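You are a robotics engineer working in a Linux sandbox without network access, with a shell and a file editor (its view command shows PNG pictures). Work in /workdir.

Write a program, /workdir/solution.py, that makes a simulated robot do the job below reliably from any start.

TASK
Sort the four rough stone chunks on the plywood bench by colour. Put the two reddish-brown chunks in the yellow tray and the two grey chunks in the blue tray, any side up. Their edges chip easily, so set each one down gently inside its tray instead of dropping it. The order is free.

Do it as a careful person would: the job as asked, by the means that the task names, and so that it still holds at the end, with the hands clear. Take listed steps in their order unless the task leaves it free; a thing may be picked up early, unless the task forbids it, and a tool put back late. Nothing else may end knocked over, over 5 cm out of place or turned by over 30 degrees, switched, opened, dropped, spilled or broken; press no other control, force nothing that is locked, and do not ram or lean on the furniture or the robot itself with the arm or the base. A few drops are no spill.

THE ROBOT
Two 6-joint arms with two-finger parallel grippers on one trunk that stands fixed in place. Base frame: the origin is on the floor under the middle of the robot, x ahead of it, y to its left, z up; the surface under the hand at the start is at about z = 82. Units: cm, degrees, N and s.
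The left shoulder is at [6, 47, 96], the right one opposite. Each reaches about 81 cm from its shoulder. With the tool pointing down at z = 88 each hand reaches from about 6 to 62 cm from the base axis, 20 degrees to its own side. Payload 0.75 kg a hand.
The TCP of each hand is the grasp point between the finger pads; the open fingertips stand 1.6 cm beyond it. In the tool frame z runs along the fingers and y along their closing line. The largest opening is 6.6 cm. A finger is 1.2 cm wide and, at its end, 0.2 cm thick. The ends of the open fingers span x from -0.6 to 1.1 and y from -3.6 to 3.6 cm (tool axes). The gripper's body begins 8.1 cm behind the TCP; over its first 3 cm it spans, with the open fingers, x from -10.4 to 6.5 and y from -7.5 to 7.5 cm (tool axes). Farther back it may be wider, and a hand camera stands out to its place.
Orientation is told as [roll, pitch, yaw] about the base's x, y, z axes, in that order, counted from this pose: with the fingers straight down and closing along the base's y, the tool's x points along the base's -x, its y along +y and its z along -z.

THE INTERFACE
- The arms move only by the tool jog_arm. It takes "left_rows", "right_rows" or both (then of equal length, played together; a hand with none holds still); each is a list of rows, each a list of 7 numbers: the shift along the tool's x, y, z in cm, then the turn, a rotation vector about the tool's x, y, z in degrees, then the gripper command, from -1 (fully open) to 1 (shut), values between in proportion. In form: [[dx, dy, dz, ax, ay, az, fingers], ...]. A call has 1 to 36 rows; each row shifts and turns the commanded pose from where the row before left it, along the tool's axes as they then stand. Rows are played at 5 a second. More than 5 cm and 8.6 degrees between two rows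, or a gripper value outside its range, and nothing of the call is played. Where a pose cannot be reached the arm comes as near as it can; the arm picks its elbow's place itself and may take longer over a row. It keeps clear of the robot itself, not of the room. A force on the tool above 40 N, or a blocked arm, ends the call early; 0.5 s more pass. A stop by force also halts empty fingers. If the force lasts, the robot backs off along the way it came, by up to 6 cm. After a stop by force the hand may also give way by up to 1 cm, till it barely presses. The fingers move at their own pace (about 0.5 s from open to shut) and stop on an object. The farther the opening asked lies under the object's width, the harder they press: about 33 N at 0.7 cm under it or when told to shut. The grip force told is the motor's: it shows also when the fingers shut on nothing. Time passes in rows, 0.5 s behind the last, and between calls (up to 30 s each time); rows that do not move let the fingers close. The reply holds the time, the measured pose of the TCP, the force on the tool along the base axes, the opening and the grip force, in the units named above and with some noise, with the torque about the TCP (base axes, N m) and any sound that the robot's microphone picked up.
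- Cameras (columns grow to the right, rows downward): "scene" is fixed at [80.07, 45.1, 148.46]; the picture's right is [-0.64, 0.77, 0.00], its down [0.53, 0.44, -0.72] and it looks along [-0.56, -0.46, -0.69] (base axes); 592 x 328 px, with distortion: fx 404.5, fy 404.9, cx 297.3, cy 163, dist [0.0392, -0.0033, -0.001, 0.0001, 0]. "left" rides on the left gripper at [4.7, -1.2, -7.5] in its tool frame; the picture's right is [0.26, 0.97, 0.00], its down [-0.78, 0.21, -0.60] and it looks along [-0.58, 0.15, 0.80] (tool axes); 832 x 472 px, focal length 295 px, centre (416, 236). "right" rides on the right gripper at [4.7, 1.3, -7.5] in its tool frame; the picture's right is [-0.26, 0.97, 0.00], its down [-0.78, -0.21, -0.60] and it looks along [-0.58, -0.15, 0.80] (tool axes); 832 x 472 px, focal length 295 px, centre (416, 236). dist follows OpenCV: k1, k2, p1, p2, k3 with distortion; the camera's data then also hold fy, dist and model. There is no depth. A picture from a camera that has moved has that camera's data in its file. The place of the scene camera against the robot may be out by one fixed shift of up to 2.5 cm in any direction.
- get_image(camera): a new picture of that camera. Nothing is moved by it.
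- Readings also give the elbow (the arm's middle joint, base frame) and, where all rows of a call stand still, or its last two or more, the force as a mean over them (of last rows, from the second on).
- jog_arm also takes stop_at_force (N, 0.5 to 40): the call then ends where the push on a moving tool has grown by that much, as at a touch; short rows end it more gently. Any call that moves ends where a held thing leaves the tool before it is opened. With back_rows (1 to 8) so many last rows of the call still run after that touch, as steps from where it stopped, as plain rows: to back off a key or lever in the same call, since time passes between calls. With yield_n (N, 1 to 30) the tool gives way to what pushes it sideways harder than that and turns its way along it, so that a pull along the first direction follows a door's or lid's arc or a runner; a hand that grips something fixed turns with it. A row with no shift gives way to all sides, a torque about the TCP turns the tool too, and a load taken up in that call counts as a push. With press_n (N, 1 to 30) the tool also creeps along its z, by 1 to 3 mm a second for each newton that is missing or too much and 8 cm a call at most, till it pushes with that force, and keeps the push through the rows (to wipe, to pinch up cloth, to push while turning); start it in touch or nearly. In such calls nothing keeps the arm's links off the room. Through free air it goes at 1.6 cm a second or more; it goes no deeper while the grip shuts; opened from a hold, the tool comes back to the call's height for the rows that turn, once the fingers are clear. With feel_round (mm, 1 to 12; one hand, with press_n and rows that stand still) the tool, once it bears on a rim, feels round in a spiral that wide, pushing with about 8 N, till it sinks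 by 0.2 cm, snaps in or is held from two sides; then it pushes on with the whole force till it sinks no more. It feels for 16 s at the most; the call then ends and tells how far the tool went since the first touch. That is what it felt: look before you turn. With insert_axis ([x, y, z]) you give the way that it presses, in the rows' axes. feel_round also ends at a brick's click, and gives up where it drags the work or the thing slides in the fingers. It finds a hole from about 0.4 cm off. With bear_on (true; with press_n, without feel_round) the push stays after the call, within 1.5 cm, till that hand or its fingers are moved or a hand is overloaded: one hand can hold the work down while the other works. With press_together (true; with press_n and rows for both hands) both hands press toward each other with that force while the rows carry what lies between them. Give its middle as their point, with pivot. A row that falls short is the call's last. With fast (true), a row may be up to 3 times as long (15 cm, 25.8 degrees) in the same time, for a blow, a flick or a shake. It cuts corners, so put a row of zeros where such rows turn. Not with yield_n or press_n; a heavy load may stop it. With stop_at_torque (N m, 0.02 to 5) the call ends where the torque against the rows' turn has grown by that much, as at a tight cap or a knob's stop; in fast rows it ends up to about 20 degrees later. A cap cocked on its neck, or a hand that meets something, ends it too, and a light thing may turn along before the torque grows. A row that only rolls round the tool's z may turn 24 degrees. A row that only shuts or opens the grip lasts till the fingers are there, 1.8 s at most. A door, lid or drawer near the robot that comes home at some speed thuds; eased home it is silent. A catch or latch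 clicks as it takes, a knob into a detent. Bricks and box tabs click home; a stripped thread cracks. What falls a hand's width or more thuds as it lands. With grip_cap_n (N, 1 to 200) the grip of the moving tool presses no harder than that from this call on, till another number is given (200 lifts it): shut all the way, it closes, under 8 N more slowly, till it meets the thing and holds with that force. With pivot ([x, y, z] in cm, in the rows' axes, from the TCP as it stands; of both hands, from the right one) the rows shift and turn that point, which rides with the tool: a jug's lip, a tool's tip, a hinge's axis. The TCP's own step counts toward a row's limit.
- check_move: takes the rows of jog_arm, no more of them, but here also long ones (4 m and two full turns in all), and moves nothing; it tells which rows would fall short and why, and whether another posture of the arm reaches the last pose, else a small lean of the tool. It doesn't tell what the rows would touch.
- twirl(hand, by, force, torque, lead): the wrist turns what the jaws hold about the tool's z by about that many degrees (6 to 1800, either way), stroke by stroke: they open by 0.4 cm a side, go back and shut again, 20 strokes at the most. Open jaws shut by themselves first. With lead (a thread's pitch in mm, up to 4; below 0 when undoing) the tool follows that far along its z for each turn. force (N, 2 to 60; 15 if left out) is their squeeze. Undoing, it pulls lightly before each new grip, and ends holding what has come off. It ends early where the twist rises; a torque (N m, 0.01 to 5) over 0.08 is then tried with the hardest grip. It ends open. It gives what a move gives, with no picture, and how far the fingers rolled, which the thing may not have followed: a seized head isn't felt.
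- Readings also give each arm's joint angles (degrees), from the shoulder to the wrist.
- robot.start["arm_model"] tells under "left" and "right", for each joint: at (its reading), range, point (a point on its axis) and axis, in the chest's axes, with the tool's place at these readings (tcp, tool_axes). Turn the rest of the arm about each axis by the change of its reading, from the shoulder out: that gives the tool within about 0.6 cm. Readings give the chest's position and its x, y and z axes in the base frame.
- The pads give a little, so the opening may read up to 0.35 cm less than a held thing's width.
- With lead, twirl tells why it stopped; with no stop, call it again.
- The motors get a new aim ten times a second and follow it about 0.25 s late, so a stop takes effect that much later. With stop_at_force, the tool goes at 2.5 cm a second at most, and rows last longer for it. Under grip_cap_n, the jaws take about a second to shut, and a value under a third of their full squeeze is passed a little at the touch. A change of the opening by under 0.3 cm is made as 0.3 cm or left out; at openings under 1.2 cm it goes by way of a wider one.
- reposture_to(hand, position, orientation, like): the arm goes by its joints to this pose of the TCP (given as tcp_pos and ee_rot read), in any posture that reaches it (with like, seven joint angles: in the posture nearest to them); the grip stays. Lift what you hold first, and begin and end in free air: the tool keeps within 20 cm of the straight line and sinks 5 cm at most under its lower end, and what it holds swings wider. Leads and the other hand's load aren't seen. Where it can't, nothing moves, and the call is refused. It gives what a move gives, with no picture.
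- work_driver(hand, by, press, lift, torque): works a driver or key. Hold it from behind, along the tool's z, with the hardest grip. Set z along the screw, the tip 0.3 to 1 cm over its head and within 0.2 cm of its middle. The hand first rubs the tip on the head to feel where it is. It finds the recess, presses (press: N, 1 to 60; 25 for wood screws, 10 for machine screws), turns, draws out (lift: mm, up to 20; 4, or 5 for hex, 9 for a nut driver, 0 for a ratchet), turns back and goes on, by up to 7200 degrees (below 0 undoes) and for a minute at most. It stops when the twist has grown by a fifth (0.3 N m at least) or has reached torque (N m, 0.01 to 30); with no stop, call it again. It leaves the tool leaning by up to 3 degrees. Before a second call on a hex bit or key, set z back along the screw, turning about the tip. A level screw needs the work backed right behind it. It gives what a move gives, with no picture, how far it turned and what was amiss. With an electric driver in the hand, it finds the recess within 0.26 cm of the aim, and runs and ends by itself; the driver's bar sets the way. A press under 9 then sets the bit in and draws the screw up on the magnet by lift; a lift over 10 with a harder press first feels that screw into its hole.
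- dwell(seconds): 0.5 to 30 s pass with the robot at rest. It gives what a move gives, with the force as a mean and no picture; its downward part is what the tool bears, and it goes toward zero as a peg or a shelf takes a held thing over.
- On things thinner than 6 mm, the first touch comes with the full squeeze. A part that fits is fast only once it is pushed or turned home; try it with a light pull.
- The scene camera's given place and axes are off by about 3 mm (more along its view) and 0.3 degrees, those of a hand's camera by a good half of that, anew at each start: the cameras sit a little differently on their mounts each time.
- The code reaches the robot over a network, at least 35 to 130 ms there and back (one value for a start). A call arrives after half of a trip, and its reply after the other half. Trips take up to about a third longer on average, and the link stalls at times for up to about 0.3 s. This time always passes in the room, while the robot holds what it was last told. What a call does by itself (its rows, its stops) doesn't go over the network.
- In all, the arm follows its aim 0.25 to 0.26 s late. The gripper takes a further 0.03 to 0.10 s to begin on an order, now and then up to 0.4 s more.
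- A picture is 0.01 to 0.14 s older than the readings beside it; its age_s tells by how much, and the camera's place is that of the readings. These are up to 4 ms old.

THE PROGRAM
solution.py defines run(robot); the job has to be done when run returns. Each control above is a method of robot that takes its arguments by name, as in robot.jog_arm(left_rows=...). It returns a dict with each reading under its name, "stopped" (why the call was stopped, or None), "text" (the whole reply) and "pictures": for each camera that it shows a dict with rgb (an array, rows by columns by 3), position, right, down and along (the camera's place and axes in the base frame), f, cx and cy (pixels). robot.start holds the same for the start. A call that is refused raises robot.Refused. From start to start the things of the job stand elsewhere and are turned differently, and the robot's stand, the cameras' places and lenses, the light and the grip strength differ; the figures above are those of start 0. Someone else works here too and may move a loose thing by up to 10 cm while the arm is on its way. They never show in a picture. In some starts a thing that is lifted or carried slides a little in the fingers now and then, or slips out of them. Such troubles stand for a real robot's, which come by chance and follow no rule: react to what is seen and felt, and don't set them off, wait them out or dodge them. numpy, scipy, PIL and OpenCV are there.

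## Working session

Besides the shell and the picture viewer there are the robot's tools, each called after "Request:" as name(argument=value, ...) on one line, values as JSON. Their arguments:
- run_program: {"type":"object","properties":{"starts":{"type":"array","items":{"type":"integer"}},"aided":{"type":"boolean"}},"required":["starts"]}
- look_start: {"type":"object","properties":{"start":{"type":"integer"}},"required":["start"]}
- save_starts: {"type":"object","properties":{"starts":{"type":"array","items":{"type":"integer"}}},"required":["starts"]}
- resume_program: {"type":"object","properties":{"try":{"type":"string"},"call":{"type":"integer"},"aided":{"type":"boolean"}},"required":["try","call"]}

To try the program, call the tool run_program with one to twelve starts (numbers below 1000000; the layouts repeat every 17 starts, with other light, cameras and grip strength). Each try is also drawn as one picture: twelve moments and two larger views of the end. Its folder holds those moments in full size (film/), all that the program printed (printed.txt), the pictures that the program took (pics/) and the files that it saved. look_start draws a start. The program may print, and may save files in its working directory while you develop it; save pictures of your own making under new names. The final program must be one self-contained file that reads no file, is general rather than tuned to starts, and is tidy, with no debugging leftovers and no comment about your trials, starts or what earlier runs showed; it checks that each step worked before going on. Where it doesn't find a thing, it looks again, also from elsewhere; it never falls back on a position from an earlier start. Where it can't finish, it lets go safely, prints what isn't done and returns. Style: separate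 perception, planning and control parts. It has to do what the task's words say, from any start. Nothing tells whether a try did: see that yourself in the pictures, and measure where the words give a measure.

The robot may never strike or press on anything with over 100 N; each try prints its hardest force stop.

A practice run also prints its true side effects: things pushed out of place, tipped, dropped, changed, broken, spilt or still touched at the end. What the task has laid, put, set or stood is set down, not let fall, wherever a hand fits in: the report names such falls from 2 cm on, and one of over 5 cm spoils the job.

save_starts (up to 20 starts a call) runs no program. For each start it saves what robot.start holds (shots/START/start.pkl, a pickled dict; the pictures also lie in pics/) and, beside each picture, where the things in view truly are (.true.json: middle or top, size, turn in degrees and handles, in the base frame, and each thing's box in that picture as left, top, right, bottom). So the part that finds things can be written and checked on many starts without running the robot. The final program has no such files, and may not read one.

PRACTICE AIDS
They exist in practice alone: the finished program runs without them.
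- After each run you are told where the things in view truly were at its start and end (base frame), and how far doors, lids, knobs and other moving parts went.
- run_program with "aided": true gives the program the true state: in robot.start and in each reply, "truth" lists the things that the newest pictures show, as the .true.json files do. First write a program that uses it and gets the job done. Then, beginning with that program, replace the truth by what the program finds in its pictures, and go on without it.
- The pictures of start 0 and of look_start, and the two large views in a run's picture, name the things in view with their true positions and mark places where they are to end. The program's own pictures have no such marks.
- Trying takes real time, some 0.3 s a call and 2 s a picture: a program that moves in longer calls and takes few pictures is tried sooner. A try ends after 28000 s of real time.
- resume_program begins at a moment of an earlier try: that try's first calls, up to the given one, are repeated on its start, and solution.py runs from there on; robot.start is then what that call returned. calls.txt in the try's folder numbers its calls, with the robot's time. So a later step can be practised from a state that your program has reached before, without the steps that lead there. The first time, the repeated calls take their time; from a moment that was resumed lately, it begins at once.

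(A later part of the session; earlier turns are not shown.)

```bash
cd /workdir && sed -n 820,1250p solution.py
```

```text
    def park(self):
        position = self.reach.shoulder * [1, 0.9, 1] + [24, 0, 10]
        if distance(self.aim.position, position) > 1:
            self.travel(Pose.of(position, 0.0))

    def set_gap(self, opening):
        self.opening = float(np.clip(opening, 0, MAX_GAP))
        self._jog([self.aim] * 2, grip_cap_n=GRIP_FORCE)

    def feel_down(self, pose, way, lowest):
        """Step along the way toward the pose till something bears the hand, or down to lowest.

        Friction in the joints blurs the force readings, so a touch is told by the hand ceasing
        to follow, and sooner where the force agrees. Returns whether there was one.
        """
        def on_way(z):
            return pose.shifted(way * (z - pose.position[2]) / way[2])

        pose = replace(pose, tilt=self.reach.fitted(on_way(self.aim.position[2])).tilt)
        pose = self.reach.fitted(pose)
        self.move(on_way(self.aim.position[2]), step=1.5)
        following, stalls = False, 0
        while self.height > lowest:
            before = self.height
            step = np.clip((before - pose.position[2] - 0.5) / 2, 0.25, 0.25 if stalls else 1.0)
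            stopped = self._jog([on_way(self.aim.position[2] - step)])
            share, lag = (before - self.height) / step, self.height - self.aim.position[2]
            following = following or share > 0.6
            stalls = stalls + 1 if following and share < 0.35 else 0
            stalled = stalls >= (2 if self.upward_force > TOUCH_FORCE else 4)
            if stopped or lag > (MIN_BORNE_LAG if stalled else MAX_FREE_LAG):
                self._jog([self.aim.shifted(-0.6 * way)])
                return True
        return False

    def let_go(self):
        """Open just enough to leave the chunk where it lies, and draw the fingers off it."""
        self.set_gap(self.gap + RELEASE_OPENING)
        self.rise()


class World:
    """What is known of the trays and the chunks."""

    def __init__(self):
        self.trays = {}                          # by the colour of the chunks that belong in them
        self.lost = set(TRAY_FOR)                # trays that have to be searched for
        self.located = set()                     # trays that a hand has seen from near
        self.checked = set()                     # trays looked into since the last grasp
        self.settled = {colour: [] for colour in TRAY_FOR}       # chunks set down in their tray
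        self.loose = []                          # all other chunks
        self.on_bench = []                       # points known to lie over the bench
        self.mirages = []                        # places where a close look found no chunk
        self.failures = []                       # place and heading of each grasp that failed

    def missing(self, colour):
        return CHUNKS_PER_TRAY - len(self.settled[colour])

    def done(self):
        return all(colour in self.checked and self.missing(colour) <= 0 for colour in TRAY_FOR)

    def chunks(self):
        return self.loose + [chunk for chunks in self.settled.values() for chunk in chunks]

    def obstacles(self, chunk):
        """The trays, and the chunks other than this one."""
        others = [other for other in self.chunks() if distance(other.centre, chunk.centre) > 3]
        return list(self.trays.values()), others

    def failed_yaws(self, chunk):
        return [yaw for place, yaw in self.failures if distance(chunk.centre, place) < 4]

    def is_settled(self, chunk):
        return any(distance(chunk.centre, other.centre) < 3.2 for other in self.settled[chunk.colour])

    def in_a_tray(self, chunk):
        return any(tray.holds(chunk) for tray in self.trays.values())

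    def forget(self, chunk, radius=4.5):
        self.loose = [other for other in self.loose
                      if other.colour != chunk.colour or distance(other.centre, chunk.centre) > radius]

    def remember(self, chunks):
        for chunk in chunks:
            self.forget(chunk)
        self.loose += [chunk for chunk in chunks if not self.is_settled(chunk)]

    def remember_tray(self, colour, tray):
        if colour in self.trays:
            self.settled[colour] = [self.trays[colour].carries(chunk, tray) for chunk in self.settled[colour]]
        self.trays[colour] = tray
        self.lost.discard(colour)

    def doubt_tray(self, colour):
        self.located.discard(colour)
        self.checked.discard(colour)


class Sorter:
    """Looks for trays and chunks and moves the chunks one by one."""

    def __init__(self, robot):
        self.robot, self.world = robot, World()
        self.arms = left, right = Arm(robot, "left"), Arm(robot, "right")
        left.partner, right.partner = right, left
        self.scene_tint = wood_tint(robot.start["pictures"]["scene"])

    def arm_at(self, point):
        return min(self.arms, key=lambda arm: distance(arm.reach.shoulder[:2], point))

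    def use(self, arm):
        """Get every other arm out of the way."""
        for other in self.arms:
            if other is not arm:
                other.park()
        return arm

    # ---- looking

    def scene_view(self):
        return View(self.robot.get_image(camera="scene")["pictures"]["scene"], self.scene_tint)

    def survey(self):
        """Take rough places of trays and chunks from the scene camera."""
        world = self.world
        self.use(None)
        view = self.scene_view()
        chunks = [chunk for chunk in view.chunks() if all(distance(chunk.centre, p) > 3 for p in world.mirages)]
        for colour in TRAY_FOR:
            fit = fit_tray([view], TRAY_FOR[colour])
            if fit:
                chunks = [chunk for chunk in chunks if fit.tray.depth_inside(chunk.centre) < 0]
                if colour in world.lost or distance(fit.tray.centre, world.trays[colour].centre) > 5:
                    world.remember_tray(colour, fit.tray)
                    world.doubt_tray(colour)
        for colour in TRAY_FOR:
            world.remember([chunk for chunk in chunks if chunk.colour == colour][:world.missing(colour)])

    def scan(self, point):
        """Look over one part of the bench with a hand."""
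        world = self.world
        view = self.use(self.arm_at(point)).look_at(at_height(point, CHUNK_Z), 0.0, height=104, slope=0.35)
        for colour in list(world.lost):
            fit = fit_tray([view], TRAY_FOR[colour])
            if fit:
                world.remember_tray(colour, fit.tray)
        world.remember([chunk for chunk in view.chunks() if not chunk.in_tray and distance(chunk.centre, point) < 22])

    def inspect_tray(self, colour):
        """Look into a tray with an empty hand: where it stands and what lies in it."""
        world = self.world
        for _ in range(3):
            tray = world.trays[colour]
            arm = self.use(self.arm_at(tray.centre))
            tray = replace(tray, yaw=nearest_half_turn(tray.yaw, arm.reach.heading(tray.centre)))
            view = arm.look_at(at_height(tray.centre, RIM_Z), tray.yaw, height=100, slope=0.42)
            fit = fit_tray([view], tray.colour, tray)
            if fit is None:
                world.lost.add(colour)
                world.doubt_tray(colour)
                raise Trouble(f"the {tray.colour} tray is not where it was")
            world.remember_tray(colour, fit.tray)
            if distance(fit.tray.centre, tray.centre) < 4 and abs(nearest_half_turn(fit.tray.yaw - tray.yaw, 0)) < 20:
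                break
        chunks = [chunk for chunk in view.chunks(fit.camera) if fit.tray.depth_inside(chunk.centre) > -6]
        world.settled[colour] = [chunk for chunk in chunks
                                 if chunk.colour == colour and fit.tray.holds(chunk) and world.is_settled(chunk)]
        world.loose = [chunk for chunk in world.loose if not fit.tray.holds(chunk)]
        world.remember(chunks)
        world.on_bench += list((fit.tray.corners() + 3 * fit.tray.centre) / 4)
        world.located.add(colour)
        world.checked.add(colour)

    def match(self, view, expected, radius, camera=None, sure=False):
        """The loose chunk of the expected one's colour that the view shows nearest to it."""
        world = self.world
        chunks = [chunk for chunk in view.chunks(camera, expected if sure else None)
                  if distance(chunk.centre, expected.centre) < 14]
        near = [chunk for chunk in chunks if chunk.colour == expected.colour and not world.is_settled(chunk)
                and distance(chunk.centre, expected.centre) < radius]
        found = min(near, key=lambda chunk: distance(chunk.centre, expected.centre), default=None)
        world.remember([chunk for chunk in chunks if chunk is found or chunk.whole and not chunk.in_tray])
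        return found

    def find_chunk(self, arm, chunk):
        """Look at a chunk from above and behind, so that what stands round it shows too."""
        world = self.world
        for _ in range(3):
            expected = chunk
            heading = arm.reach.heading(chunk.centre)
            view = arm.look_at(at_height(chunk.centre, CHUNK_Z), heading, height=98, slope=0.42)
            world.forget(expected, 0.1)
            chunk = self.match(view, expected, 12)
            if chunk and chunk.in_tray:
                colour = min(world.trays, key=lambda colour: distance(world.trays[colour].centre, chunk.centre))
                fit = fit_tray([view], TRAY_FOR[colour], world.trays[colour])
                if fit:
                    world.remember_tray(colour, fit.tray)
                    world.forget(chunk, 0.1)
                    chunk = self.match(view, expected, 12, fit.camera)
            if chunk is None:
                world.mirages.append(expected.centre)
                world.checked.clear()
                raise Trouble("no chunk lies where one was expected")
            if chunk.whole and distance(chunk.centre, expected.centre) < 4.5:
                break
        world.on_bench.append(chunk.centre)
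        return view, chunk

    def find_tray(self, arm, colour, grasp):
        """With a chunk in the hand only the tray's near end shows: see it from two heights."""
        for _ in range(6):
            views = []
            for height, slope in ((96.5, 0.14), (OVER_RIM_Z, 0.1)):
                tray = self.world.trays[colour]
                end = at_height(tray.centre - TRAY_SIZE[0] / 2 * direction(tray.yaw), RIM_Z)
                pose = viewpoint(arm.reach, arm.eye, Pose.of(end, tray.yaw, grasp.pitch, grasp.roll), height, slope)
                (arm.move if views else arm.travel)(pose)
                views.append(arm.look())
                fit = fit_tray(views, tray.colour, tray)
                if fit is None or fit.doubt > 2.5:
                    self.relocate_tray(arm, colour, fit)
                    break
                self.world.remember_tray(colour, fit.tray)
                if distance(fit.tray.centre, tray.centre) > 3:
                    break
            else:
                return views, fit
        raise Trouble(f"the {TRAY_FOR[colour]} tray was not found")

    def relocate_tray(self, arm, colour, fit):
        """The tray's end did not show: look again from higher up and with the scene camera."""
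        tray = self.world.trays[colour]
        if fit is None:
            arm.rise(104)
            fit = fit_tray([arm.look()], tray.colour, tray) or fit_tray([self.scene_view()], tray.colour, tray)
        if fit:
            back = 4 * (fit.doubt > 2.5) * direction(fit.tray.yaw)
            self.world.remember_tray(colour, replace(fit.tray, centre=fit.tray.centre - back))

    def find_stopover(self, arm, owner, chunk, grasp):
        """Choose a free place on the bench, look at it, and choose again by what is seen."""
        plan = partial(plan_stopover, arm.reach, owner.reach, chunk, grasp, *self.world.obstacles(chunk),
                       convex_hull(np.array(self.world.on_bench)))
        place = plan()
        if place is None:
            raise Trouble("no place on the bench lies within reach of both hands")
        return plan(arm.look_at(at_height(place[0], CHUNK_Z), arm.reach.heading(place[0]), height=102, slope=0.35))

    # ---- taking

    def line_up(self, arm, chunk, grasp, floor):
        """Close in on the chunk along the fingers' line; returns it, the grasping pose and the way."""
        sightings = []
        for above in (14.5, 7.2):
            attitude = Pose.of(at_height(chunk.centre, floor + CHUNK_HEIGHT / 2), grasp.yaw, grasp.pitch, grasp.roll)
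            arm.move(viewpoint(arm.reach, PAD, attitude, floor + above, slope=0.0))
            view = arm.look()
            chunk = self.match(view, chunk, 3.0, sure=True)
            if chunk is None:
                raise Trouble("the chunk is no longer where it was")
            sightings.append((view, chunk))
        found = triangulate(sightings)
        if found is None:
            raise Trouble("the chunk has moved between two looks")
        skew, centre = found
        pose = grasp.pose(centre, floor=floor)
        return replace(chunk, centre=centre), replace(pose, tilt=pose.tilt - skew), pose.axes[:, 2]

    def pick(self, arm, chunk, grasp):
        """Grasp the chunk; returns the TCP's height over the floor that it lies on."""
        floor = BENCH_Z + TRAY_WALL * self.world.in_a_tray(chunk)
        chunk, pose, way = self.line_up(arm, chunk, grasp, floor)
        self.world.checked.clear()
        arm.opening = grasp.opening
        arm.feel_down(pose, way, lowest=pose.position[2] + 0.45)
        if arm.height > pose.position[2] + 1.1:
            raise Trouble("a finger came down on something")
        if not arm.look().stone_between_fingers(chunk.colour):
            raise Trouble("the chunk is not between the fingers")
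        arm.set_gap(0)
        if not arm.holding or arm.gap < grasp.width - 1.5:
            arm.set_gap(grasp.opening)
            raise Trouble("the fingers did not close on the chunk")
        self.world.forget(chunk, 3.0)
        return arm.height - floor

    # ---- setting down

    def lower(self, arm, pose):
        """Lower the held chunk until it rests, at about this pose."""
        if not arm.feel_down(pose, DOWN, lowest=pose.position[2] - 1.8):
            raise Trouble("nothing was felt where the chunk should come to rest")
        if arm.height > pose.position[2] + 1.6:
            raise Trouble("the chunk came down on something")

    def put_in_tray(self, arm, chunk, grasp, grip_height):
        world, colour = self.world, chunk.colour
        views, fit = self.find_tray(arm, colour, grasp)
        for _ in range(3):
            inside = [other for other in world.chunks() if fit.tray.depth_inside(other.centre) > 0]
            place = plan_set_down(arm.reach, fit.tray, grasp, arm.gap, inside, last=world.missing(colour) == 1)
            if place is None:
                world.loose, world.settled[colour] = world.loose + world.settled[colour], []
                raise Trouble("what lies in the tray leaves no room")
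            pose = grasp.pose(*place)
            pose = replace(pose, tilt=pose.tilt - fit.skew[:2])
            if distance(pose.position[:2], arm.measured.position[:2]) < 1.5:
                break
            arm.move(pose.raised_to(OVER_RIM_Z))
            views.append(arm.look())
            fit = fit_tray(views, fit.tray.colour, fit.tray)
            if fit is None:
                raise Trouble("the tray has moved")
            world.remember_tray(colour, fit.tray)
        self.lower(arm, pose.raised_to(BENCH_Z + TRAY_WALL + grip_height))
        fit = fit_tray([arm.look()], fit.tray.colour, fit.tray)
        if fit is None or fit.tray.depth_inside(place[0]) < 1.5:
            raise Trouble("the tray is not round the chunk")
        arm.let_go()
        world.settled[colour].append(replace(chunk, centre=place[0], shape=grasp.shape @ flat_turn(place[1]).T))

    def put_on_bench(self, arm, chunk, grasp, grip_height, spot, yaw):
        pose = grasp.pose(spot, yaw)
        arm.travel(pose.raised_to(TRAVEL_Z))
        arm.move(pose.raised_to(OVER_RIM_Z))
        self.lower(arm, pose.raised_to(BENCH_Z + grip_height))
        arm.let_go()

    @staticmethod
    def unload(arm, ways):
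        """Try the ways of setting down in turn; if all fail, let go only where the chunk rests."""
        for put_down in ways:
            try:
                put_down()
            except Trouble as trouble:
                print(trouble)
            if not arm.holding:
                return
        with suppress(Trouble):
            arm.feel_down(arm.aim.raised_to(CHUNK_Z), DOWN, lowest=BENCH_Z)
        arm.let_go()

    # ---- the job

    def owner(self, chunk):
        return self.arm_at(self.world.trays[chunk.colour].centre)

    def is_handy(self, chunk):
        """Whether the tray's arm can grasp the chunk upright enough to set it into the tray."""
        return self.owner(chunk).reach.pitch_needed(chunk.centre) <= MAX_TRAY_PITCH - 3

    def carrier(self, chunk):
        """The arm that is to take the chunk."""
        return self.owner(chunk) if self.is_handy(chunk) else self.arm_at(chunk.centre)

    def next_chunk(self):
        """The loose chunk that is easiest to bring to its tray."""
        world = self.world

        def effort(chunk):
            pitch = self.owner(chunk).reach.pitch_needed(chunk.centre)
            return len(world.failed_yaws(chunk)), not world.in_a_tray(chunk), pitch // 8, chunk.colour, pitch

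        wanted = [chunk for chunk in world.loose if chunk.colour not in world.lost and world.missing(chunk.colour) > 0]
        return min((chunk for chunk in wanted if effort(chunk)[0] < MAX_FAILURES), key=effort, default=None)

    def move_chunk(self, chunk):
        """Bring a chunk into its tray or, if it lies too far for that, nearer to the tray's arm."""
        world = self.world
        arm = self.use(self.carrier(chunk))
        view, chunk = self.find_chunk(arm, chunk)
        if self.carrier(chunk) is not arm:       # change arms once only: they may never agree on its place
            arm = self.use(self.carrier(chunk))
            view, chunk = self.find_chunk(arm, chunk)
        direct = arm is self.owner(chunk) and self.is_handy(chunk)
        grasp = plan_grasp(arm.reach, chunk, MAX_TRAY_PITCH if direct else MAX_PITCH, view,
                           world.failed_yaws(chunk), *world.obstacles(chunk))
        world.failures.append((chunk.centre, grasp.yaw if grasp else 0.0))
        if grasp is None:
            raise Trouble("the chunk is out of reach")
        stopover = None if direct else self.find_stopover(arm, self.owner(chunk), chunk, grasp)
        load = arm, chunk, grasp, self.pick(arm, chunk, grasp)
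        world.failures.pop()

        deliver = partial(self.put_in_tray, *load) if direct else partial(self.put_on_bench, *load, *stopover)
        spots = np.linspace(chunk.centre, np.mean(world.on_bench, axis=0), 4)
        put_back = [partial(self.put_on_bench, *load, spot, grasp.yaw) for spot in spots]
        self.unload(arm, [deliver, deliver] + put_back)
        world.remember([replace(chunk, centre=arm.measured.position[:2])])
        if direct:
            world.located.discard(chunk.colour)

    def sort(self):
        """Check trays, move chunks and search for what is missing, till nothing is left to do."""
        world = self.world
        lookouts = grid((42, 54, 33), (8, -8, 24, -24, 42, -42))
        searches = [self.survey] + [partial(self.scan, point) for point in lookouts]
        untried = 2 * searches
        for _ in range(MAX_STEPS):
            chunk = self.next_chunk()
            due = sorted(set(TRAY_FOR) - world.lost - (world.located if chunk else world.checked))
            try:
                if due:
                    self.inspect_tray(min(due, key=lambda colour: colour in world.located))
                elif chunk:
                    self.move_chunk(chunk)
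                    untried = 2 * searches
                elif untried and not world.done():
                    untried.pop(0)()
                else:
                    return
            except Trouble as trouble:
                print(trouble)


def run(robot):
    sorter = Sorter(robot)
    sorter.sort()
    try:
        sorter.use(None)
    except Trouble as trouble:
        print(trouble)
    for colour, tray in TRAY_FOR.items():
        count = len(sorter.world.settled[colour])
        outcome = "Done" if count >= CHUNKS_PER_TRAY and colour in sorter.world.checked else "Not done"
        print(f"{outcome}: {count} of {CHUNKS_PER_TRAY} {colour} chunks are known to lie in the {tray} tray.")
```

View /workdir/runs/028_start10213/film.png

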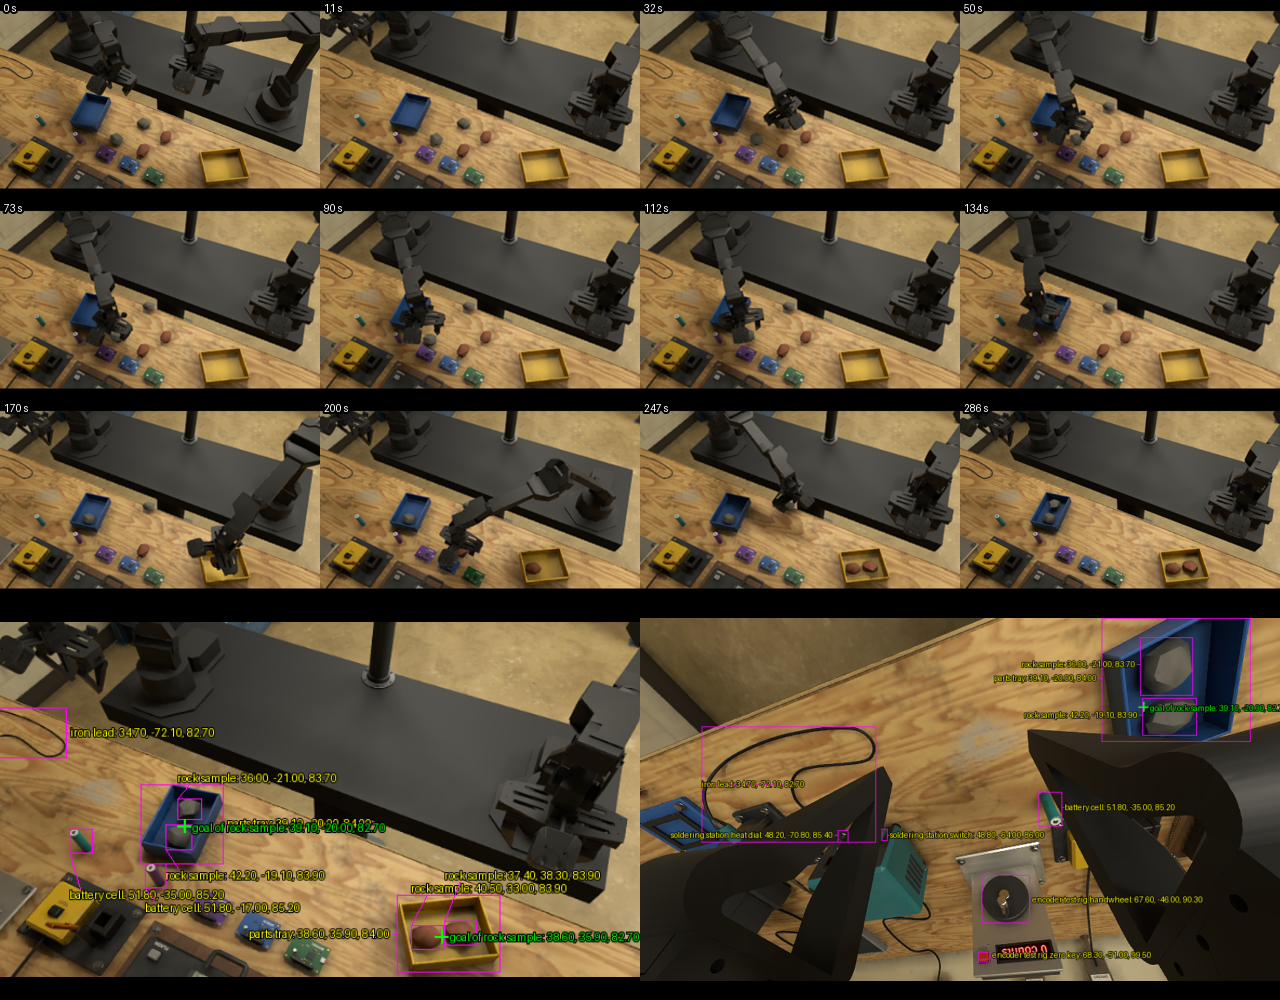

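```bash
cd /workdir/runs/028_start10213 && ls && cat printed.txt && head -c 1500 calls.txt && wc -l calls.txt && ls pics | wc -l; cat /workdir/desc.py | head -40
```

```text
calls.txt
film
film.png
pics
printed.txt
solution.py
the chunk slipped out of the fingers
no chunk lies where one was expected
the chunk slipped out of the fingers
the chunk slipped out of the fingers
the chunk slipped out of the fingers
Done: 2 of 2 red chunks are known to lie in the yellow tray.
Done: 2 of 2 grey chunks are known to lie in the blue tray.
1 2.4 s jog_arm
2 5.6 s jog_arm
3 5.7 s get_image
4 8.3 s jog_arm
5 8.4 s get_image
6 11.1 s jog_arm
7 13.4 s jog_arm
8 13.5 s get_image
9 16.1 s jog_arm
10 19.7 s jog_arm
11 19.8 s get_image
12 21.3 s jog_arm
13 21.4 s get_image
14 22.9 s jog_arm
15 22.9 s get_image
16 24.1 s jog_arm
17 24.9 s jog_arm
18 25.6 s jog_arm
19 26.4 s jog_arm
20 27.2 s jog_arm
21 27.9 s jog_arm
22 28.7 s jog_arm
23 29.5 s jog_arm
24 30.4 s jog_arm
25 30.4 s get_image
26 31.6 s jog_arm
27 34.2 s jog_arm
28 35.2 s jog_arm
29 37.6 s jog_arm
30 37.7 s get_image
31 40.1 s jog_arm
32 40.2 s get_image
33 41.9 s jog_arm
34 41.9 s get_image
35 44.4 s jog_arm
36 44.5 s get_image
37 45.9 s jog_arm
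38 46.0 s get_image
39 47.0 s jog_arm
40 47.8 s jog_arm
41 48.6 s jog_arm
42 49.4 s jog_arm
43 50.1 s jog_arm
44 50.9 s jog_arm
45 51.8 s jog_arm
46 52.5 s jog_arm
47 53.3 s jog_arm
48 54.1 s jog_arm
49 54.2 s get_image
50 55.4 s jog_arm
51 57.6 s jog_arm
52 58.8 s jog_arm
53 61.0 s jog_arm
54 61.0 s get_image
55 63.1 s jog_arm
56 63.2 s get_image
57 65.8 s jog_arm
58 65.9 s get_image
59 67.3 s jog_arm
60 67.4 s get_image
61 68.4 s jog_arm
62 69.2 s jog_arm
63 70.0 s jog_arm
64 70.8 s jog_arm
65 71.5 s jog_arm
66 72.3 s jog_arm
67 73.1 s jog_arm
68 73.9 s jog_arm
69 74.6 s jog_arm
70 75.4 s jog_arm
71 75.5 s get_image
72 76.7 s jog_arm
73 79.2 s jog_arm
74 80.1 s jog_arm
75 82.3 s jog_arm
76 82.4 s get_image
77 84.5 s jog_arm
78 84.5 s get_image
79 86.5 s jog_arm
80 86.5 s get_image
81 88.0 s jog_arm
82 88.0 s get_283 calls.txt
130
import re,sys
for d in sys.argv[1:]:
    L=open(f'/workdir/runs/{d}/trace.txt').read().split('\n'); out=[]
    for i,l in enumerate(L):
        if l.startswith('>> feel_down'):
            z0=float(re.search(r'<\[(.*?)\]',l).group(1).split()[2]); tilt=re.search(r'\] -?\d+ \[(.*?)\]',l).group(1).split(); tilt=(float(tilt[0])**2+float(tilt[1])**2)**.5
            rows=[]
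            for m in L[i+1:]:
                g=re.match(r'\s+(\d+) t\S+ (\w) n\d+ \[(.*?)\].*lag \[(.*?)\] F \[(.*?)\] gap (\S+) (\S+)',m)
                if not g: break
                rows.append((int(g[1]),g[2],[float(x) for x in g[3].split(',')],[float(x) for x in g[4].split()],[float(x) for x in g[5].split(',')],float(g[7])))
            if not rows: continue
            hi=[r[4][2] for r in rows if r[2][2]>z0+1.0]
            out.append(f"{'set' if rows[0][5]>5 else 'pick'}{rows[0][0]}{rows[0][1]} p{tilt:.0f} dz{rows[-1][2][2]-z0:+.1f} F{max(r[4][2] for r in rows):.0f}/{max(hi or [0]):.0f} xy{(rows[-1][3][0]**2+rows[-1][3][1]**2)**.5:.1f}")
    print(d,' | '.join(out))
```

```bash
cd /workdir/runs/028_start10213 && sed -n 82,150p calls.txt | tr '\n' ';'; echo; ls pics | grep png | tr '\n' ' '; cat /workdir/mont.py
```

```text
82 88.0 s get_image;83 89.1 s jog_arm;84 89.8 s jog_arm;85 90.6 s jog_arm;86 91.4 s jog_arm;87 92.2 s jog_arm;88 93.0 s jog_arm;89 93.7 s jog_arm;90 94.5 s jog_arm;91 95.3 s jog_arm;92 96.0 s jog_arm;93 96.1 s get_image;94 97.8 s jog_arm;95 100.5 s jog_arm;96 101.5 s jog_arm;97 103.7 s jog_arm;98 103.8 s get_image;99 105.8 s jog_arm;100 105.9 s get_image;101 107.4 s jog_arm;102 107.5 s get_image;103 108.9 s jog_arm;104 109.0 s get_image;105 110.0 s jog_arm;106 110.8 s jog_arm;107 111.6 s jog_arm;108 112.3 s jog_arm;109 113.1 s jog_arm;110 113.9 s jog_arm;111 114.7 s jog_arm;112 115.4 s jog_arm;113 116.2 s jog_arm;114 117.0 s jog_arm;115 117.0 s get_image;116 118.8 s jog_arm;117 120.7 s jog_arm;118 122.7 s jog_arm;119 122.8 s get_image;120 124.2 s jog_arm;121 124.2 s get_image;122 126.2 s jog_arm;123 126.3 s get_image;124 128.1 s jog_arm;125 128.9 s jog_arm;126 129.6 s jog_arm;127 130.4 s jog_arm;128 131.2 s jog_arm;129 132.0 s jog_arm;130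 132.7 s jog_arm;131 133.5 s jog_arm;132 134.3 s jog_arm;133 135.1 s jog_arm;134 135.8 s jog_arm;135 136.6 s jog_arm;136 137.4 s jog_arm;137 138.2 s jog_arm;138 138.9 s jog_arm;139 139.0 s get_image;140 140.2 s jog_arm;141 142.0 s jog_arm;142 143.6 s jog_arm;143 143.6 s get_image;144 146.3 s jog_arm;145 149.0 s jog_arm;146 149.1 s get_image;147 151.6 s jog_arm;148 151.7 s get_image;149 153.1 s jog_arm;150 153.2 s get_image;
000_left.png 000_right.png 000_scene.png 004_scene.png 006_right.png 010_left.png 014_right.png 017_right.png 019_right.png 030_right.png 037_right.png 039_right.png 041_right.png 044_right.png 046_right.png 058_right.png 065_right.png 067_right.png 069_right.png 072_right.png 084_right.png 090_right.png 093_right.png 095_right.png 097_right.png 110_right.png 116_right.png 118_right.png 121_right.png 123_right.png 135_right.png 140_right.png 142_right.png 145_right.png 162_right.png 167_right.png 170_left.png 173_left.png 175_left.png 186_left.png 190_left.png 192_left.png 195_left.png 210_left.png 214_left.png 217_left.png 219_left.png 221_left.png 232_left.png 236_left.png 238_left.png 255_left.png 260_left.png 263_right.png 265_scene.png 267_right.png 269_right.png 271_right.png 283_right.png 287_right.png 289_right.png 291_right.png 309_right.png 314_right.png 317_left.png import sys,glob,cv2,numpy as np,os
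def mont(files,out,cols=3,w=620):
    ims=[]
    for f in files:
        im=cv2.imread(f) if isinstance(f,str) else f
        im=cv2.resize(im,(w,int(w*472/832)),interpolation=cv2.INTER_AREA)
        if isinstance(f,str): cv2.putText(im,os.path.basename(f),(4,16),0,.5,(255,255,255),1)
        ims.append(im)
    while len(ims)%cols: ims.append(ims[0]*0)
    cv2.imwrite(out,np.vstack([np.hstack(ims[i:i+cols]) for i in range(0,len(ims),cols)]))
if __name__=='__main__': mont(sys.argv[2:],sys.argv[1])
```

```bash
cd /workdir/runs/028_start10213/pics && python3 /workdir/mont.py /workdir/v_10213.png 019_right.png 030_right.png 037_right.png 046_right.png 058_right.png 065_right.png 072_right.png 084_right.png 090_right.png 097_right.png 110_right.png 116_right.png 123_right.png 135_right.png 140_right.png
```

```text
(no output)
```

View /workdir/v_10213.png

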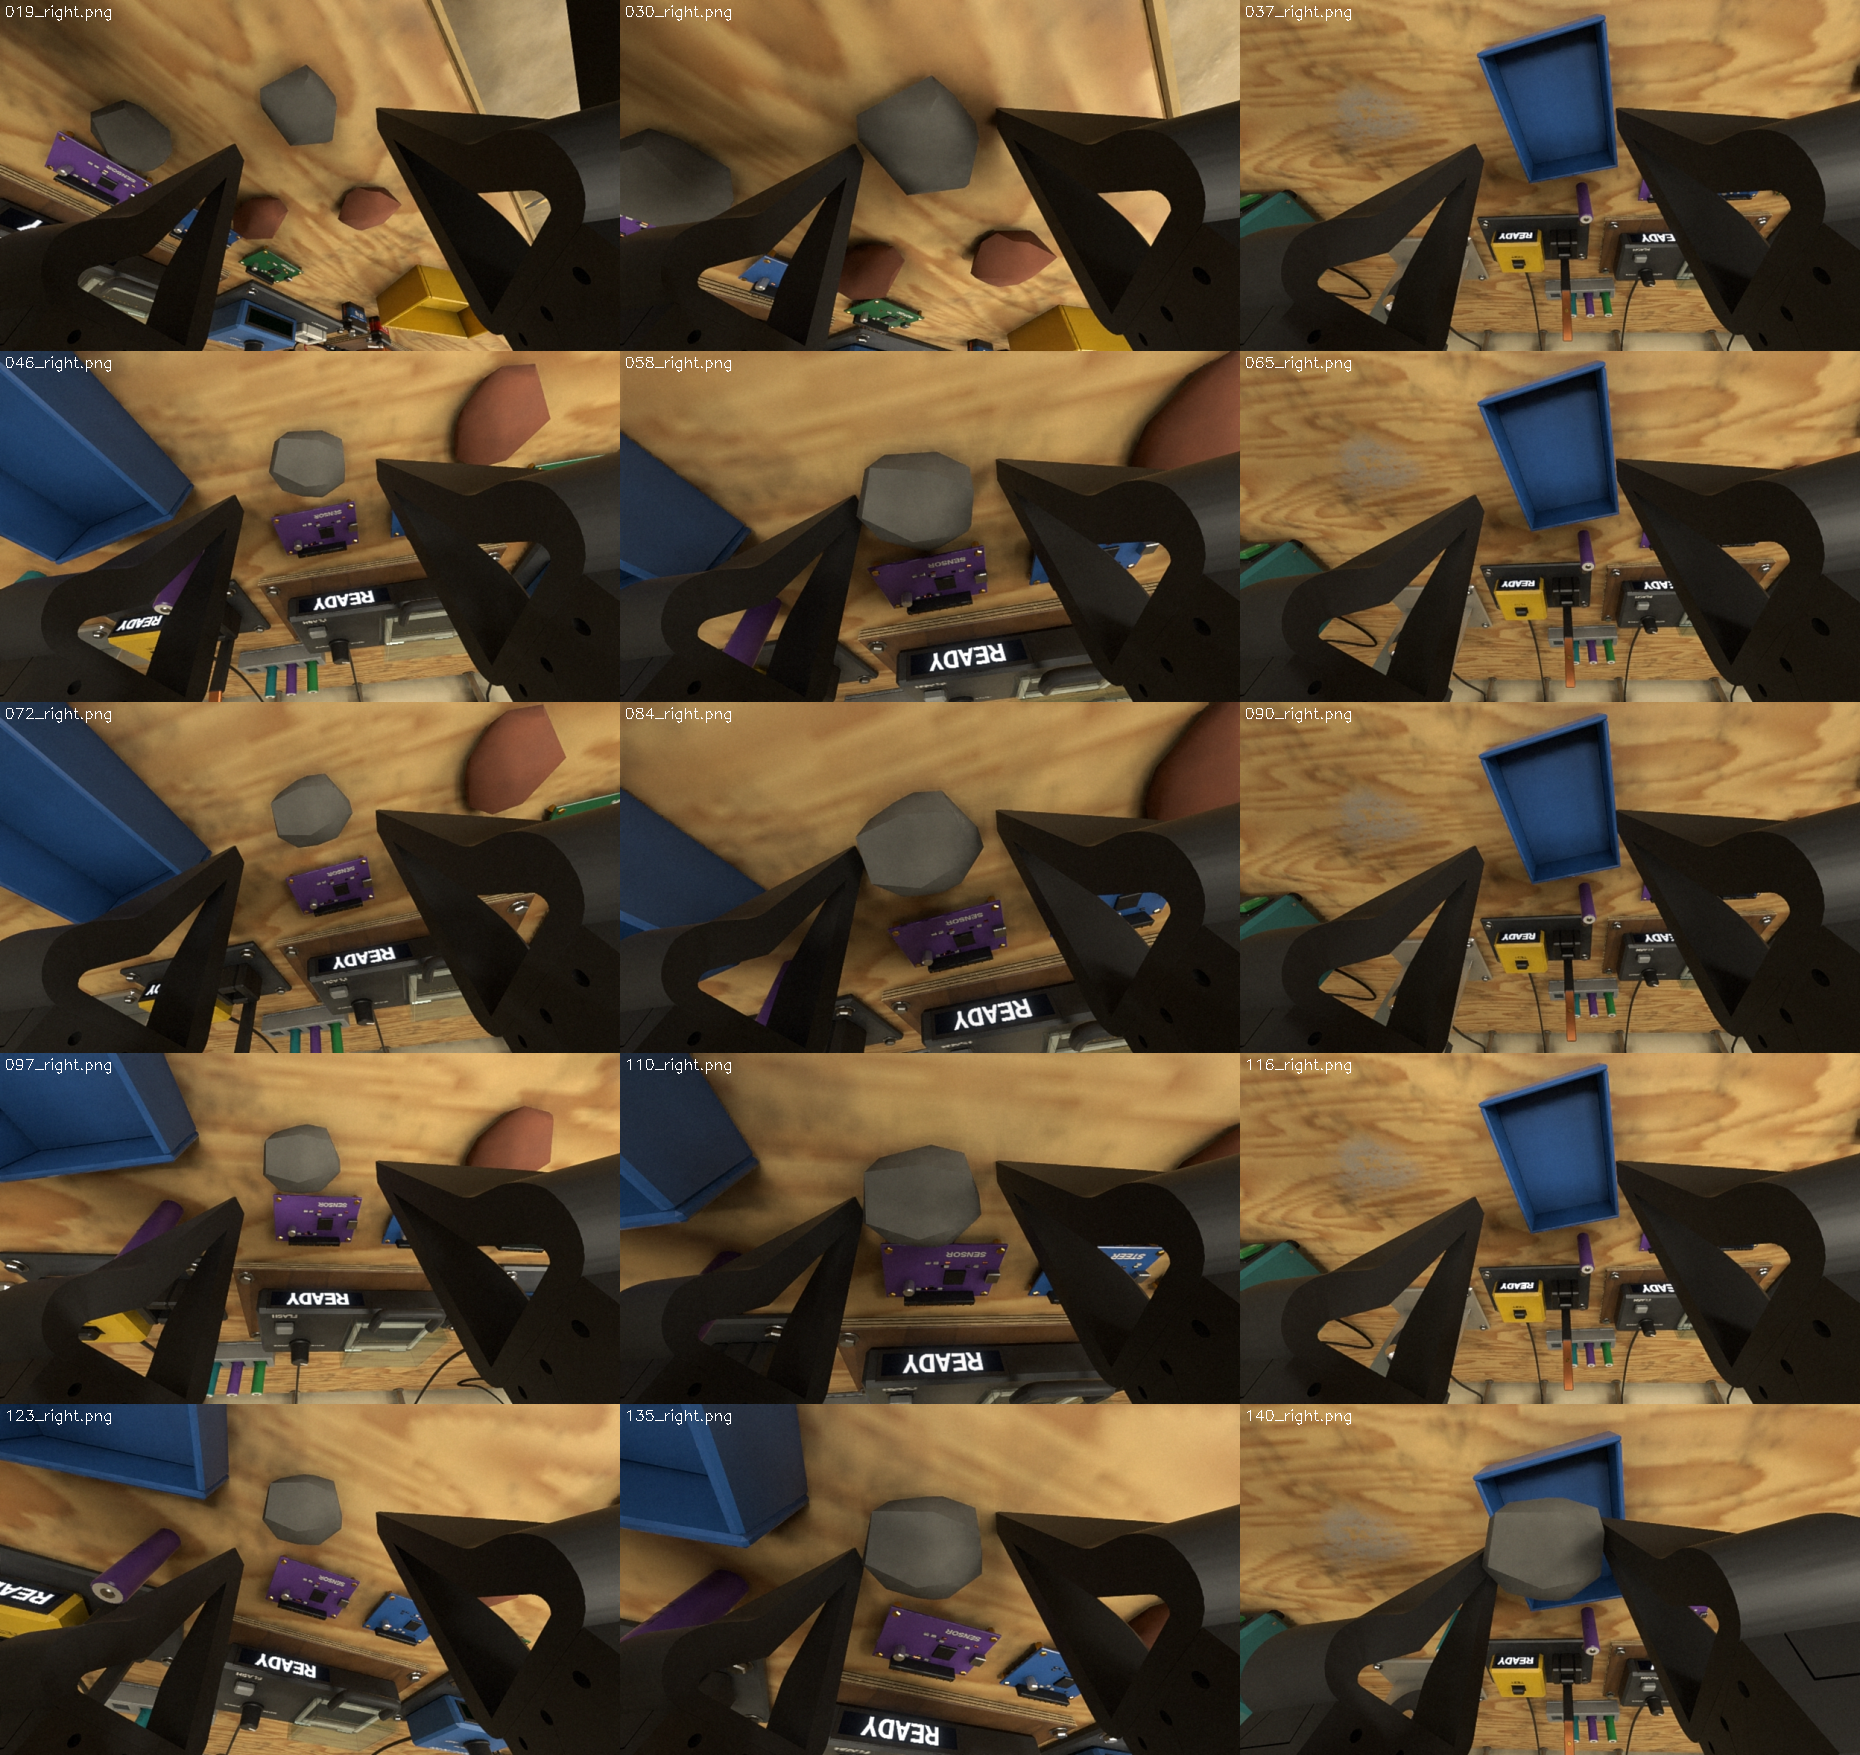

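Request:
run_program(starts=[10217,10218,10219,10220,10221,10222,10223,10224,10225,10226,10227,10228])

```text
start 10217: the program ran to its end; ended at 246 s after 226 calls; force stops 0; side effects: none; picture: runs/029_start10217/film.png
truly, at the start (base frame, cm): rock sample middle [33.5, 15.9, 83.5], turned 84.0 degrees; parts tray middle [35.7, 28.1, 84.0], turned -89.0 degrees; rock sample middle [35.6, 7.5, 83.5], turned -73.0 degrees; parts tray middle [45.8, -8.1, 84.0], turned -92.0 degrees; rock sample middle [48.8, 28.3, 83.5], turned -149.0 degrees; rock sample middle [47.2, 5.9, 83.5], turned 68.0 degrees; blue servo horn middle [55.4, 36.5, 86.3], turned to -40.0 degrees (shut -80.0, open 80.0); circuit board middle [55.9, 20.0, 82.8], turned -92.0 degrees; servo middle [55.7, 38.0, 83.8], turned -86.0 degrees; battery cell middle [55.7, -12.0, 85.2], turned -70.0 degrees; red servo horn middle [56.0, 44.6, 86.3], turned to 50.0 degrees (shut -80.0, open 80.0); circuit board middle [55.9, 10.0, 82.8], turned -90.0 degrees; circuit board middle [55.9, 0.0, 82.8], turned -89.0 degrees; servo middle [55.7, 46.0, 83.8], turned -96.0 degrees; servo tester dial middle [70.0, 29.0, 88.2], turned to 0.0 degrees (shut 0.0, open 120.0)
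truly, at the end (base frame, cm): rock sample middle [36.1, 31.2, 83.9], turned 87.0 degrees; parts tray middle [35.9, 28.0, 84.0], turned -89.0 degrees; rock sample middle [46.4, -3.4, 83.9], turned -95.0 degrees; parts tray middle [45.9, -7.7, 84.0], turned -92.0 degrees; rock sample middle [35.8, 25.4, 83.9], turned 147.0 degrees; rock sample middle [45.9, -9.6, 83.9], turned 78.0 degrees; blue servo horn middle [55.4, 36.5, 86.3], turned to -40.0 degrees (shut -80.0, open 80.0); red servo horn middle [56.0, 44.6, 86.3], turned to 50.0 degrees (shut -80.0, open 80.0); servo middle [55.7, 38.0, 83.8], turned -86.0 degrees; servo middle [55.7, 46.0, 83.8], turned -96.0 degrees; battery cell middle [55.7, -30.0, 85.2], turned -70.0 degrees; soldering station switch middle [53.8, -59.0, 86.0], turned to -0.0 degrees (shut 0.0, open 24.0); iron lead middle [39.7, -67.1, 82.7]; circuit board middle [55.9, 20.0, 82.8], turned -92.0 degrees; soldering station middle [62.0, -64.0, 87.5], turned -90.0 degrees; encoder test rig zero key middle [73.3, -46.0, 99.5], slid to -0.0 (shut 0.0, open 0.3)
truly, parts that move: blue servo horn turns from -80 (shut) to 80 (open) degrees: -40 at the start, -40 to -40 on the way, -40 at the end; red servo horn turns from -80 (shut) to 80 (open) degrees: 50 at the start, 50 to 50 on the way, 50 at the end; servo tester dial turns from 0 (shut) to 120 (open) degrees: 0 at the start, 0 to 0 on the way, 0 at the end; cell tester contact arm turns from 0 (shut) to 110 (open) degrees: 110 at the start, 110 to 110 on the way, 110 at the end; cell tester test key slides from 0 (shut) to 3 (open) mm: -0 at the start, -0 to -0 on the way, -0 at the end; board programmer flash key slides from 0 (shut) to 3 (open) mm: -0 at the start, -0 to -0 on the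 way, -0 at the end; board programmer safety lid turns from 0 (shut) to 100 (open) degrees: -0 at the start, -0 to -0 on the way, -0 at the end; soldering station switch turns from 0 (shut) to 24 (open) degrees: -0 at the start, -0 to -0 on the way, -0 at the end
Done: 2 of 2 red chunks are known to lie in the yellow tray.
Done: 2 of 2 grey chunks are known to lie in the blue tray.

start 10218: the program ran to its end; ended at 215 s after 205 calls; force stops 0; side effects: none; picture: runs/029_start10218/film.png
truly, at the start (base frame, cm): rock sample middle [33.1, 11.3, 83.5], turned -109.0 degrees; parts tray middle [40.5, 25.3, 84.0], turned -64.0 degrees; rock sample middle [37.1, 1.4, 83.5], turned 11.0 degrees; parts tray middle [46.0, -22.4, 84.0], turned 154.0 degrees; rock sample middle [45.9, 11.3, 83.5], turned 159.0 degrees; rock sample middle [46.7, -0.5, 83.5], turned 39.0 degrees; blue servo horn middle [58.7, 30.4, 86.3], turned to -40.0 degrees (shut -80.0, open 80.0); circuit board middle [59.2, 13.9, 82.8], turned -92.0 degrees; battery cell middle [59.0, -18.1, 85.2], turned -70.0 degrees; servo middle [59.0, 31.9, 83.8], turned -86.0 degrees; circuit board middle [59.2, -6.1, 82.8], turned -89.0 degrees; red servo horn middle [59.3, 38.5, 86.3], turned to 50.0 degrees (shut -80.0, open 80.0); circuit board middle [59.2, 3.9, 82.8], turned -90.0 degrees; servo middle [59.0, 39.9, 83.8], turned -96.0 degrees; servo tester dial middle [70.0, 19.0, 88.2], turned to 0.0 degrees (shut 0.0, open 120.0); board programmer flash key middle [69.2, -12.5, 86.5], slid to -0.0 (shut 0.0, open 0.3)
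truly, at the end (base frame, cm): rock sample middle [39.3, 28.0, 83.9], turned -75.0 degrees; parts tray middle [40.4, 25.3, 84.0], turned -64.0 degrees; rock sample middle [49.7, -23.9, 83.9], turned -27.0 degrees; parts tray middle [46.1, -22.4, 84.0], turned 154.0 degrees; rock sample middle [42.2, 22.4, 83.9], turned 108.0 degrees; rock sample middle [44.1, -21.8, 83.9], turned -16.0 degrees; red servo horn middle [59.3, 38.5, 86.3], turned to 50.0 degrees (shut -80.0, open 80.0); battery cell middle [59.0, -36.1, 85.2], turned -70.0 degrees; servo middle [59.0, 39.9, 83.8], turned -96.0 degrees; servo middle [59.0, 31.9, 83.8], turned -86.0 degrees; soldering station switch middle [53.8, -69.0, 86.0], turned to -0.0 degrees (shut 0.0, open 24.0); iron lead middle [39.7, -77.1, 82.7]; battery cell middle [59.0, -18.1, 85.2], turned -70.0 degrees
truly, parts that move: blue servo horn turns from -80 (shut) to 80 (open) degrees: -40 at the start, -40 to -40 on the way, -40 at the end; red servo horn turns from -80 (shut) to 80 (open) degrees: 50 at the start, 50 to 50 on the way, 50 at the end; servo tester dial turns from 0 (shut) to 120 (open) degrees: 0 at the start, 0 to 0 on the way, 0 at the end; board programmer flash key slides from 0 (shut) to 3 (open) mm: -0 at the start, -0 to -0 on the way, -0 at the end; soldering station switch turns from 0 (shut) to 24 (open) degrees: -0 at the start, -0 to -0 on the way, -0 at the end; cell tester contact arm turns from 0 (shut) to 110 (open) degrees: 110 at the start, 110 to 110 on the way, 110 at the end; cell tester test key slides from 0 (shut) to 3 (open) mm: -0 at the start, -0 to -0 on the way, -0 at the end; board programmer safety lid turns from 0 (shut) to 100 (open) degrees: -0 at the start, -0 to -0 on the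 way, -0 at the end
the chunk is no longer where it was
Done: 2 of 2 red chunks are known to lie in the yellow tray.
Done: 2 of 2 grey chunks are known to lie in the blue tray.

start 10219: the program ran to its end; ended at 208 s after 193 calls; force stops 0; side effects: none; picture: runs/029_start10219/film.png
truly, at the start (base frame, cm): rock sample middle [38.9, 11.1, 83.5], turned -128.0 degrees; parts tray middle [43.6, 32.3, 84.0], turned -58.0 degrees; rock sample middle [34.5, -3.0, 83.5], turned 153.0 degrees; parts tray middle [41.6, -23.9, 84.0], turned -19.0 degrees; rock sample middle [48.4, 12.3, 83.5], turned 96.0 degrees; rock sample middle [43.7, 3.7, 83.5], turned 170.0 degrees; blue servo horn middle [54.7, 31.5, 86.3], turned to -40.0 degrees (shut -80.0, open 80.0); battery cell middle [55.0, -17.0, 85.2], turned -70.0 degrees; servo middle [55.0, 33.0, 83.8], turned -86.0 degrees; circuit board middle [55.2, 15.0, 82.8], turned -92.0 degrees; red servo horn middle [55.3, 39.6, 86.3], turned to 50.0 degrees (shut -80.0, open 80.0); circuit board middle [55.2, -5.0, 82.8], turned -89.0 degrees; servo middle [55.0, 41.0, 83.8], turned -96.0 degrees; circuit board middle [55.2, 5.0, 82.8], turned -90.0 degrees; battery cell middle [55.0, -35.0, 85.2], turned -70.0 degrees; servo tester dial middle [70.0, 24.0, 88.2], turned to 0.0 degrees (shut 0.0, open 120.0)
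truly, at the end (base frame, cm): rock sample middle [42.1, 34.2, 83.9], turned -90.0 degrees; parts tray middle [43.6, 32.2, 84.0], turned -58.0 degrees; rock sample middle [44.9, -24.8, 83.9], turned 94.0 degrees; parts tray middle [41.7, -23.8, 84.0], turned -19.0 degrees; rock sample middle [45.5, 29.1, 83.9], turned 24.0 degrees; rock sample middle [39.6, -23.0, 83.9], turned 142.0 degrees; red servo horn middle [55.3, 39.6, 86.3], turned to 50.0 degrees (shut -80.0, open 80.0); servo middle [55.0, 41.0, 83.8], turned -96.0 degrees; battery cell middle [55.0, -35.0, 85.2], turned -70.0 degrees; blue servo horn middle [54.7, 31.5, 86.3], turned to -40.0 degrees (shut -80.0, open 80.0); servo middle [55.0, 33.0, 83.8], turned -86.0 degrees; soldering station switch middle [53.8, -64.0, 86.0], turned to -0.0 degrees (shut 0.0, open 24.0); iron lead middle [39.7, -72.1, 82.7]; battery cell middle [55.0, -17.0, 85.2], turned -70.0 degrees; circuit board middle [55.2, 15.0, 82.8], turned -92.0 degrees; encoder test rig zero key middle [73.3, -51.0, 99.5], slid to -0.0 (shut 0.0, open 0.3)
truly, parts that move: blue servo horn turns from -80 (shut) to 80 (open) degrees: -40 at the start, -40 to -40 on the way, -40 at the end; red servo horn turns from -80 (shut) to 80 (open) degrees: 50 at the start, 50 to 50 on the way, 50 at the end; servo tester dial turns from 0 (shut) to 120 (open) degrees: 0 at the start, 0 to 0 on the way, 0 at the end; board programmer flash key slides from 0 (shut) to 3 (open) mm: -0 at the start, -0 to -0 on the way, -0 at the end; soldering station switch turns from 0 (shut) to 24 (open) degrees: -0 at the start, -0 to -0 on the way, -0 at the end; encoder test rig zero key slides from 0 (shut) to 3 (open) mm: -0 at the start, -0 to -0 on the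 way, -0 at the end; cell tester contact arm turns from 0 (shut) to 110 (open) degrees: 110 at the start, 110 to 110 on the way, 110 at the end; cell tester test key slides from 0 (shut) to 3 (open) mm: -0 at the start, -0 to -0 on the way, -0 at the end
no chunk lies where one was expected
Done: 2 of 2 red chunks are known to lie in the yellow tray.
Done: 2 of 2 grey chunks are known to lie in the blue tray.

start 10220: the program ran to its end; ended at 206 s after 192 calls; force stops 0; side effects: none; picture: runs/029_start10220/film.png
truly, at the start (base frame, cm): rock sample middle [33.4, 0.1, 83.5], turned -165.0 degrees; parts tray middle [39.5, 24.2, 84.0], turned -6.0 degrees; rock sample middle [34.2, -7.0, 83.5], turned -177.0 degrees; parts tray middle [38.9, -21.7, 84.0], turned 57.0 degrees; rock sample middle [45.6, 7.6, 83.5], turned 28.0 degrees; rock sample middle [42.0, -3.0, 83.5], turned 101.0 degrees; battery cell middle [55.3, -17.0, 85.2], turned -70.0 degrees; circuit board middle [55.5, 15.0, 82.8], turned -92.0 degrees; circuit board middle [55.5, 5.0, 82.8], turned -90.0 degrees; circuit board middle [55.5, -5.0, 82.8], turned -89.0 degrees; blue servo horn middle [55.0, 31.5, 86.3], turned to -40.0 degrees (shut -80.0, open 80.0); servo middle [55.3, 33.0, 83.8], turned -86.0 degrees; battery cell middle [55.3, -35.0, 85.2], turned -70.0 degrees; red servo horn middle [55.6, 39.6, 86.3], turned to 50.0 degrees (shut -80.0, open 80.0); servo middle [55.3, 41.0, 83.8], turned -96.0 degrees; board programmer flash key middle [69.2, -7.5, 86.5], slid to -0.0 (shut 0.0, open 0.3)
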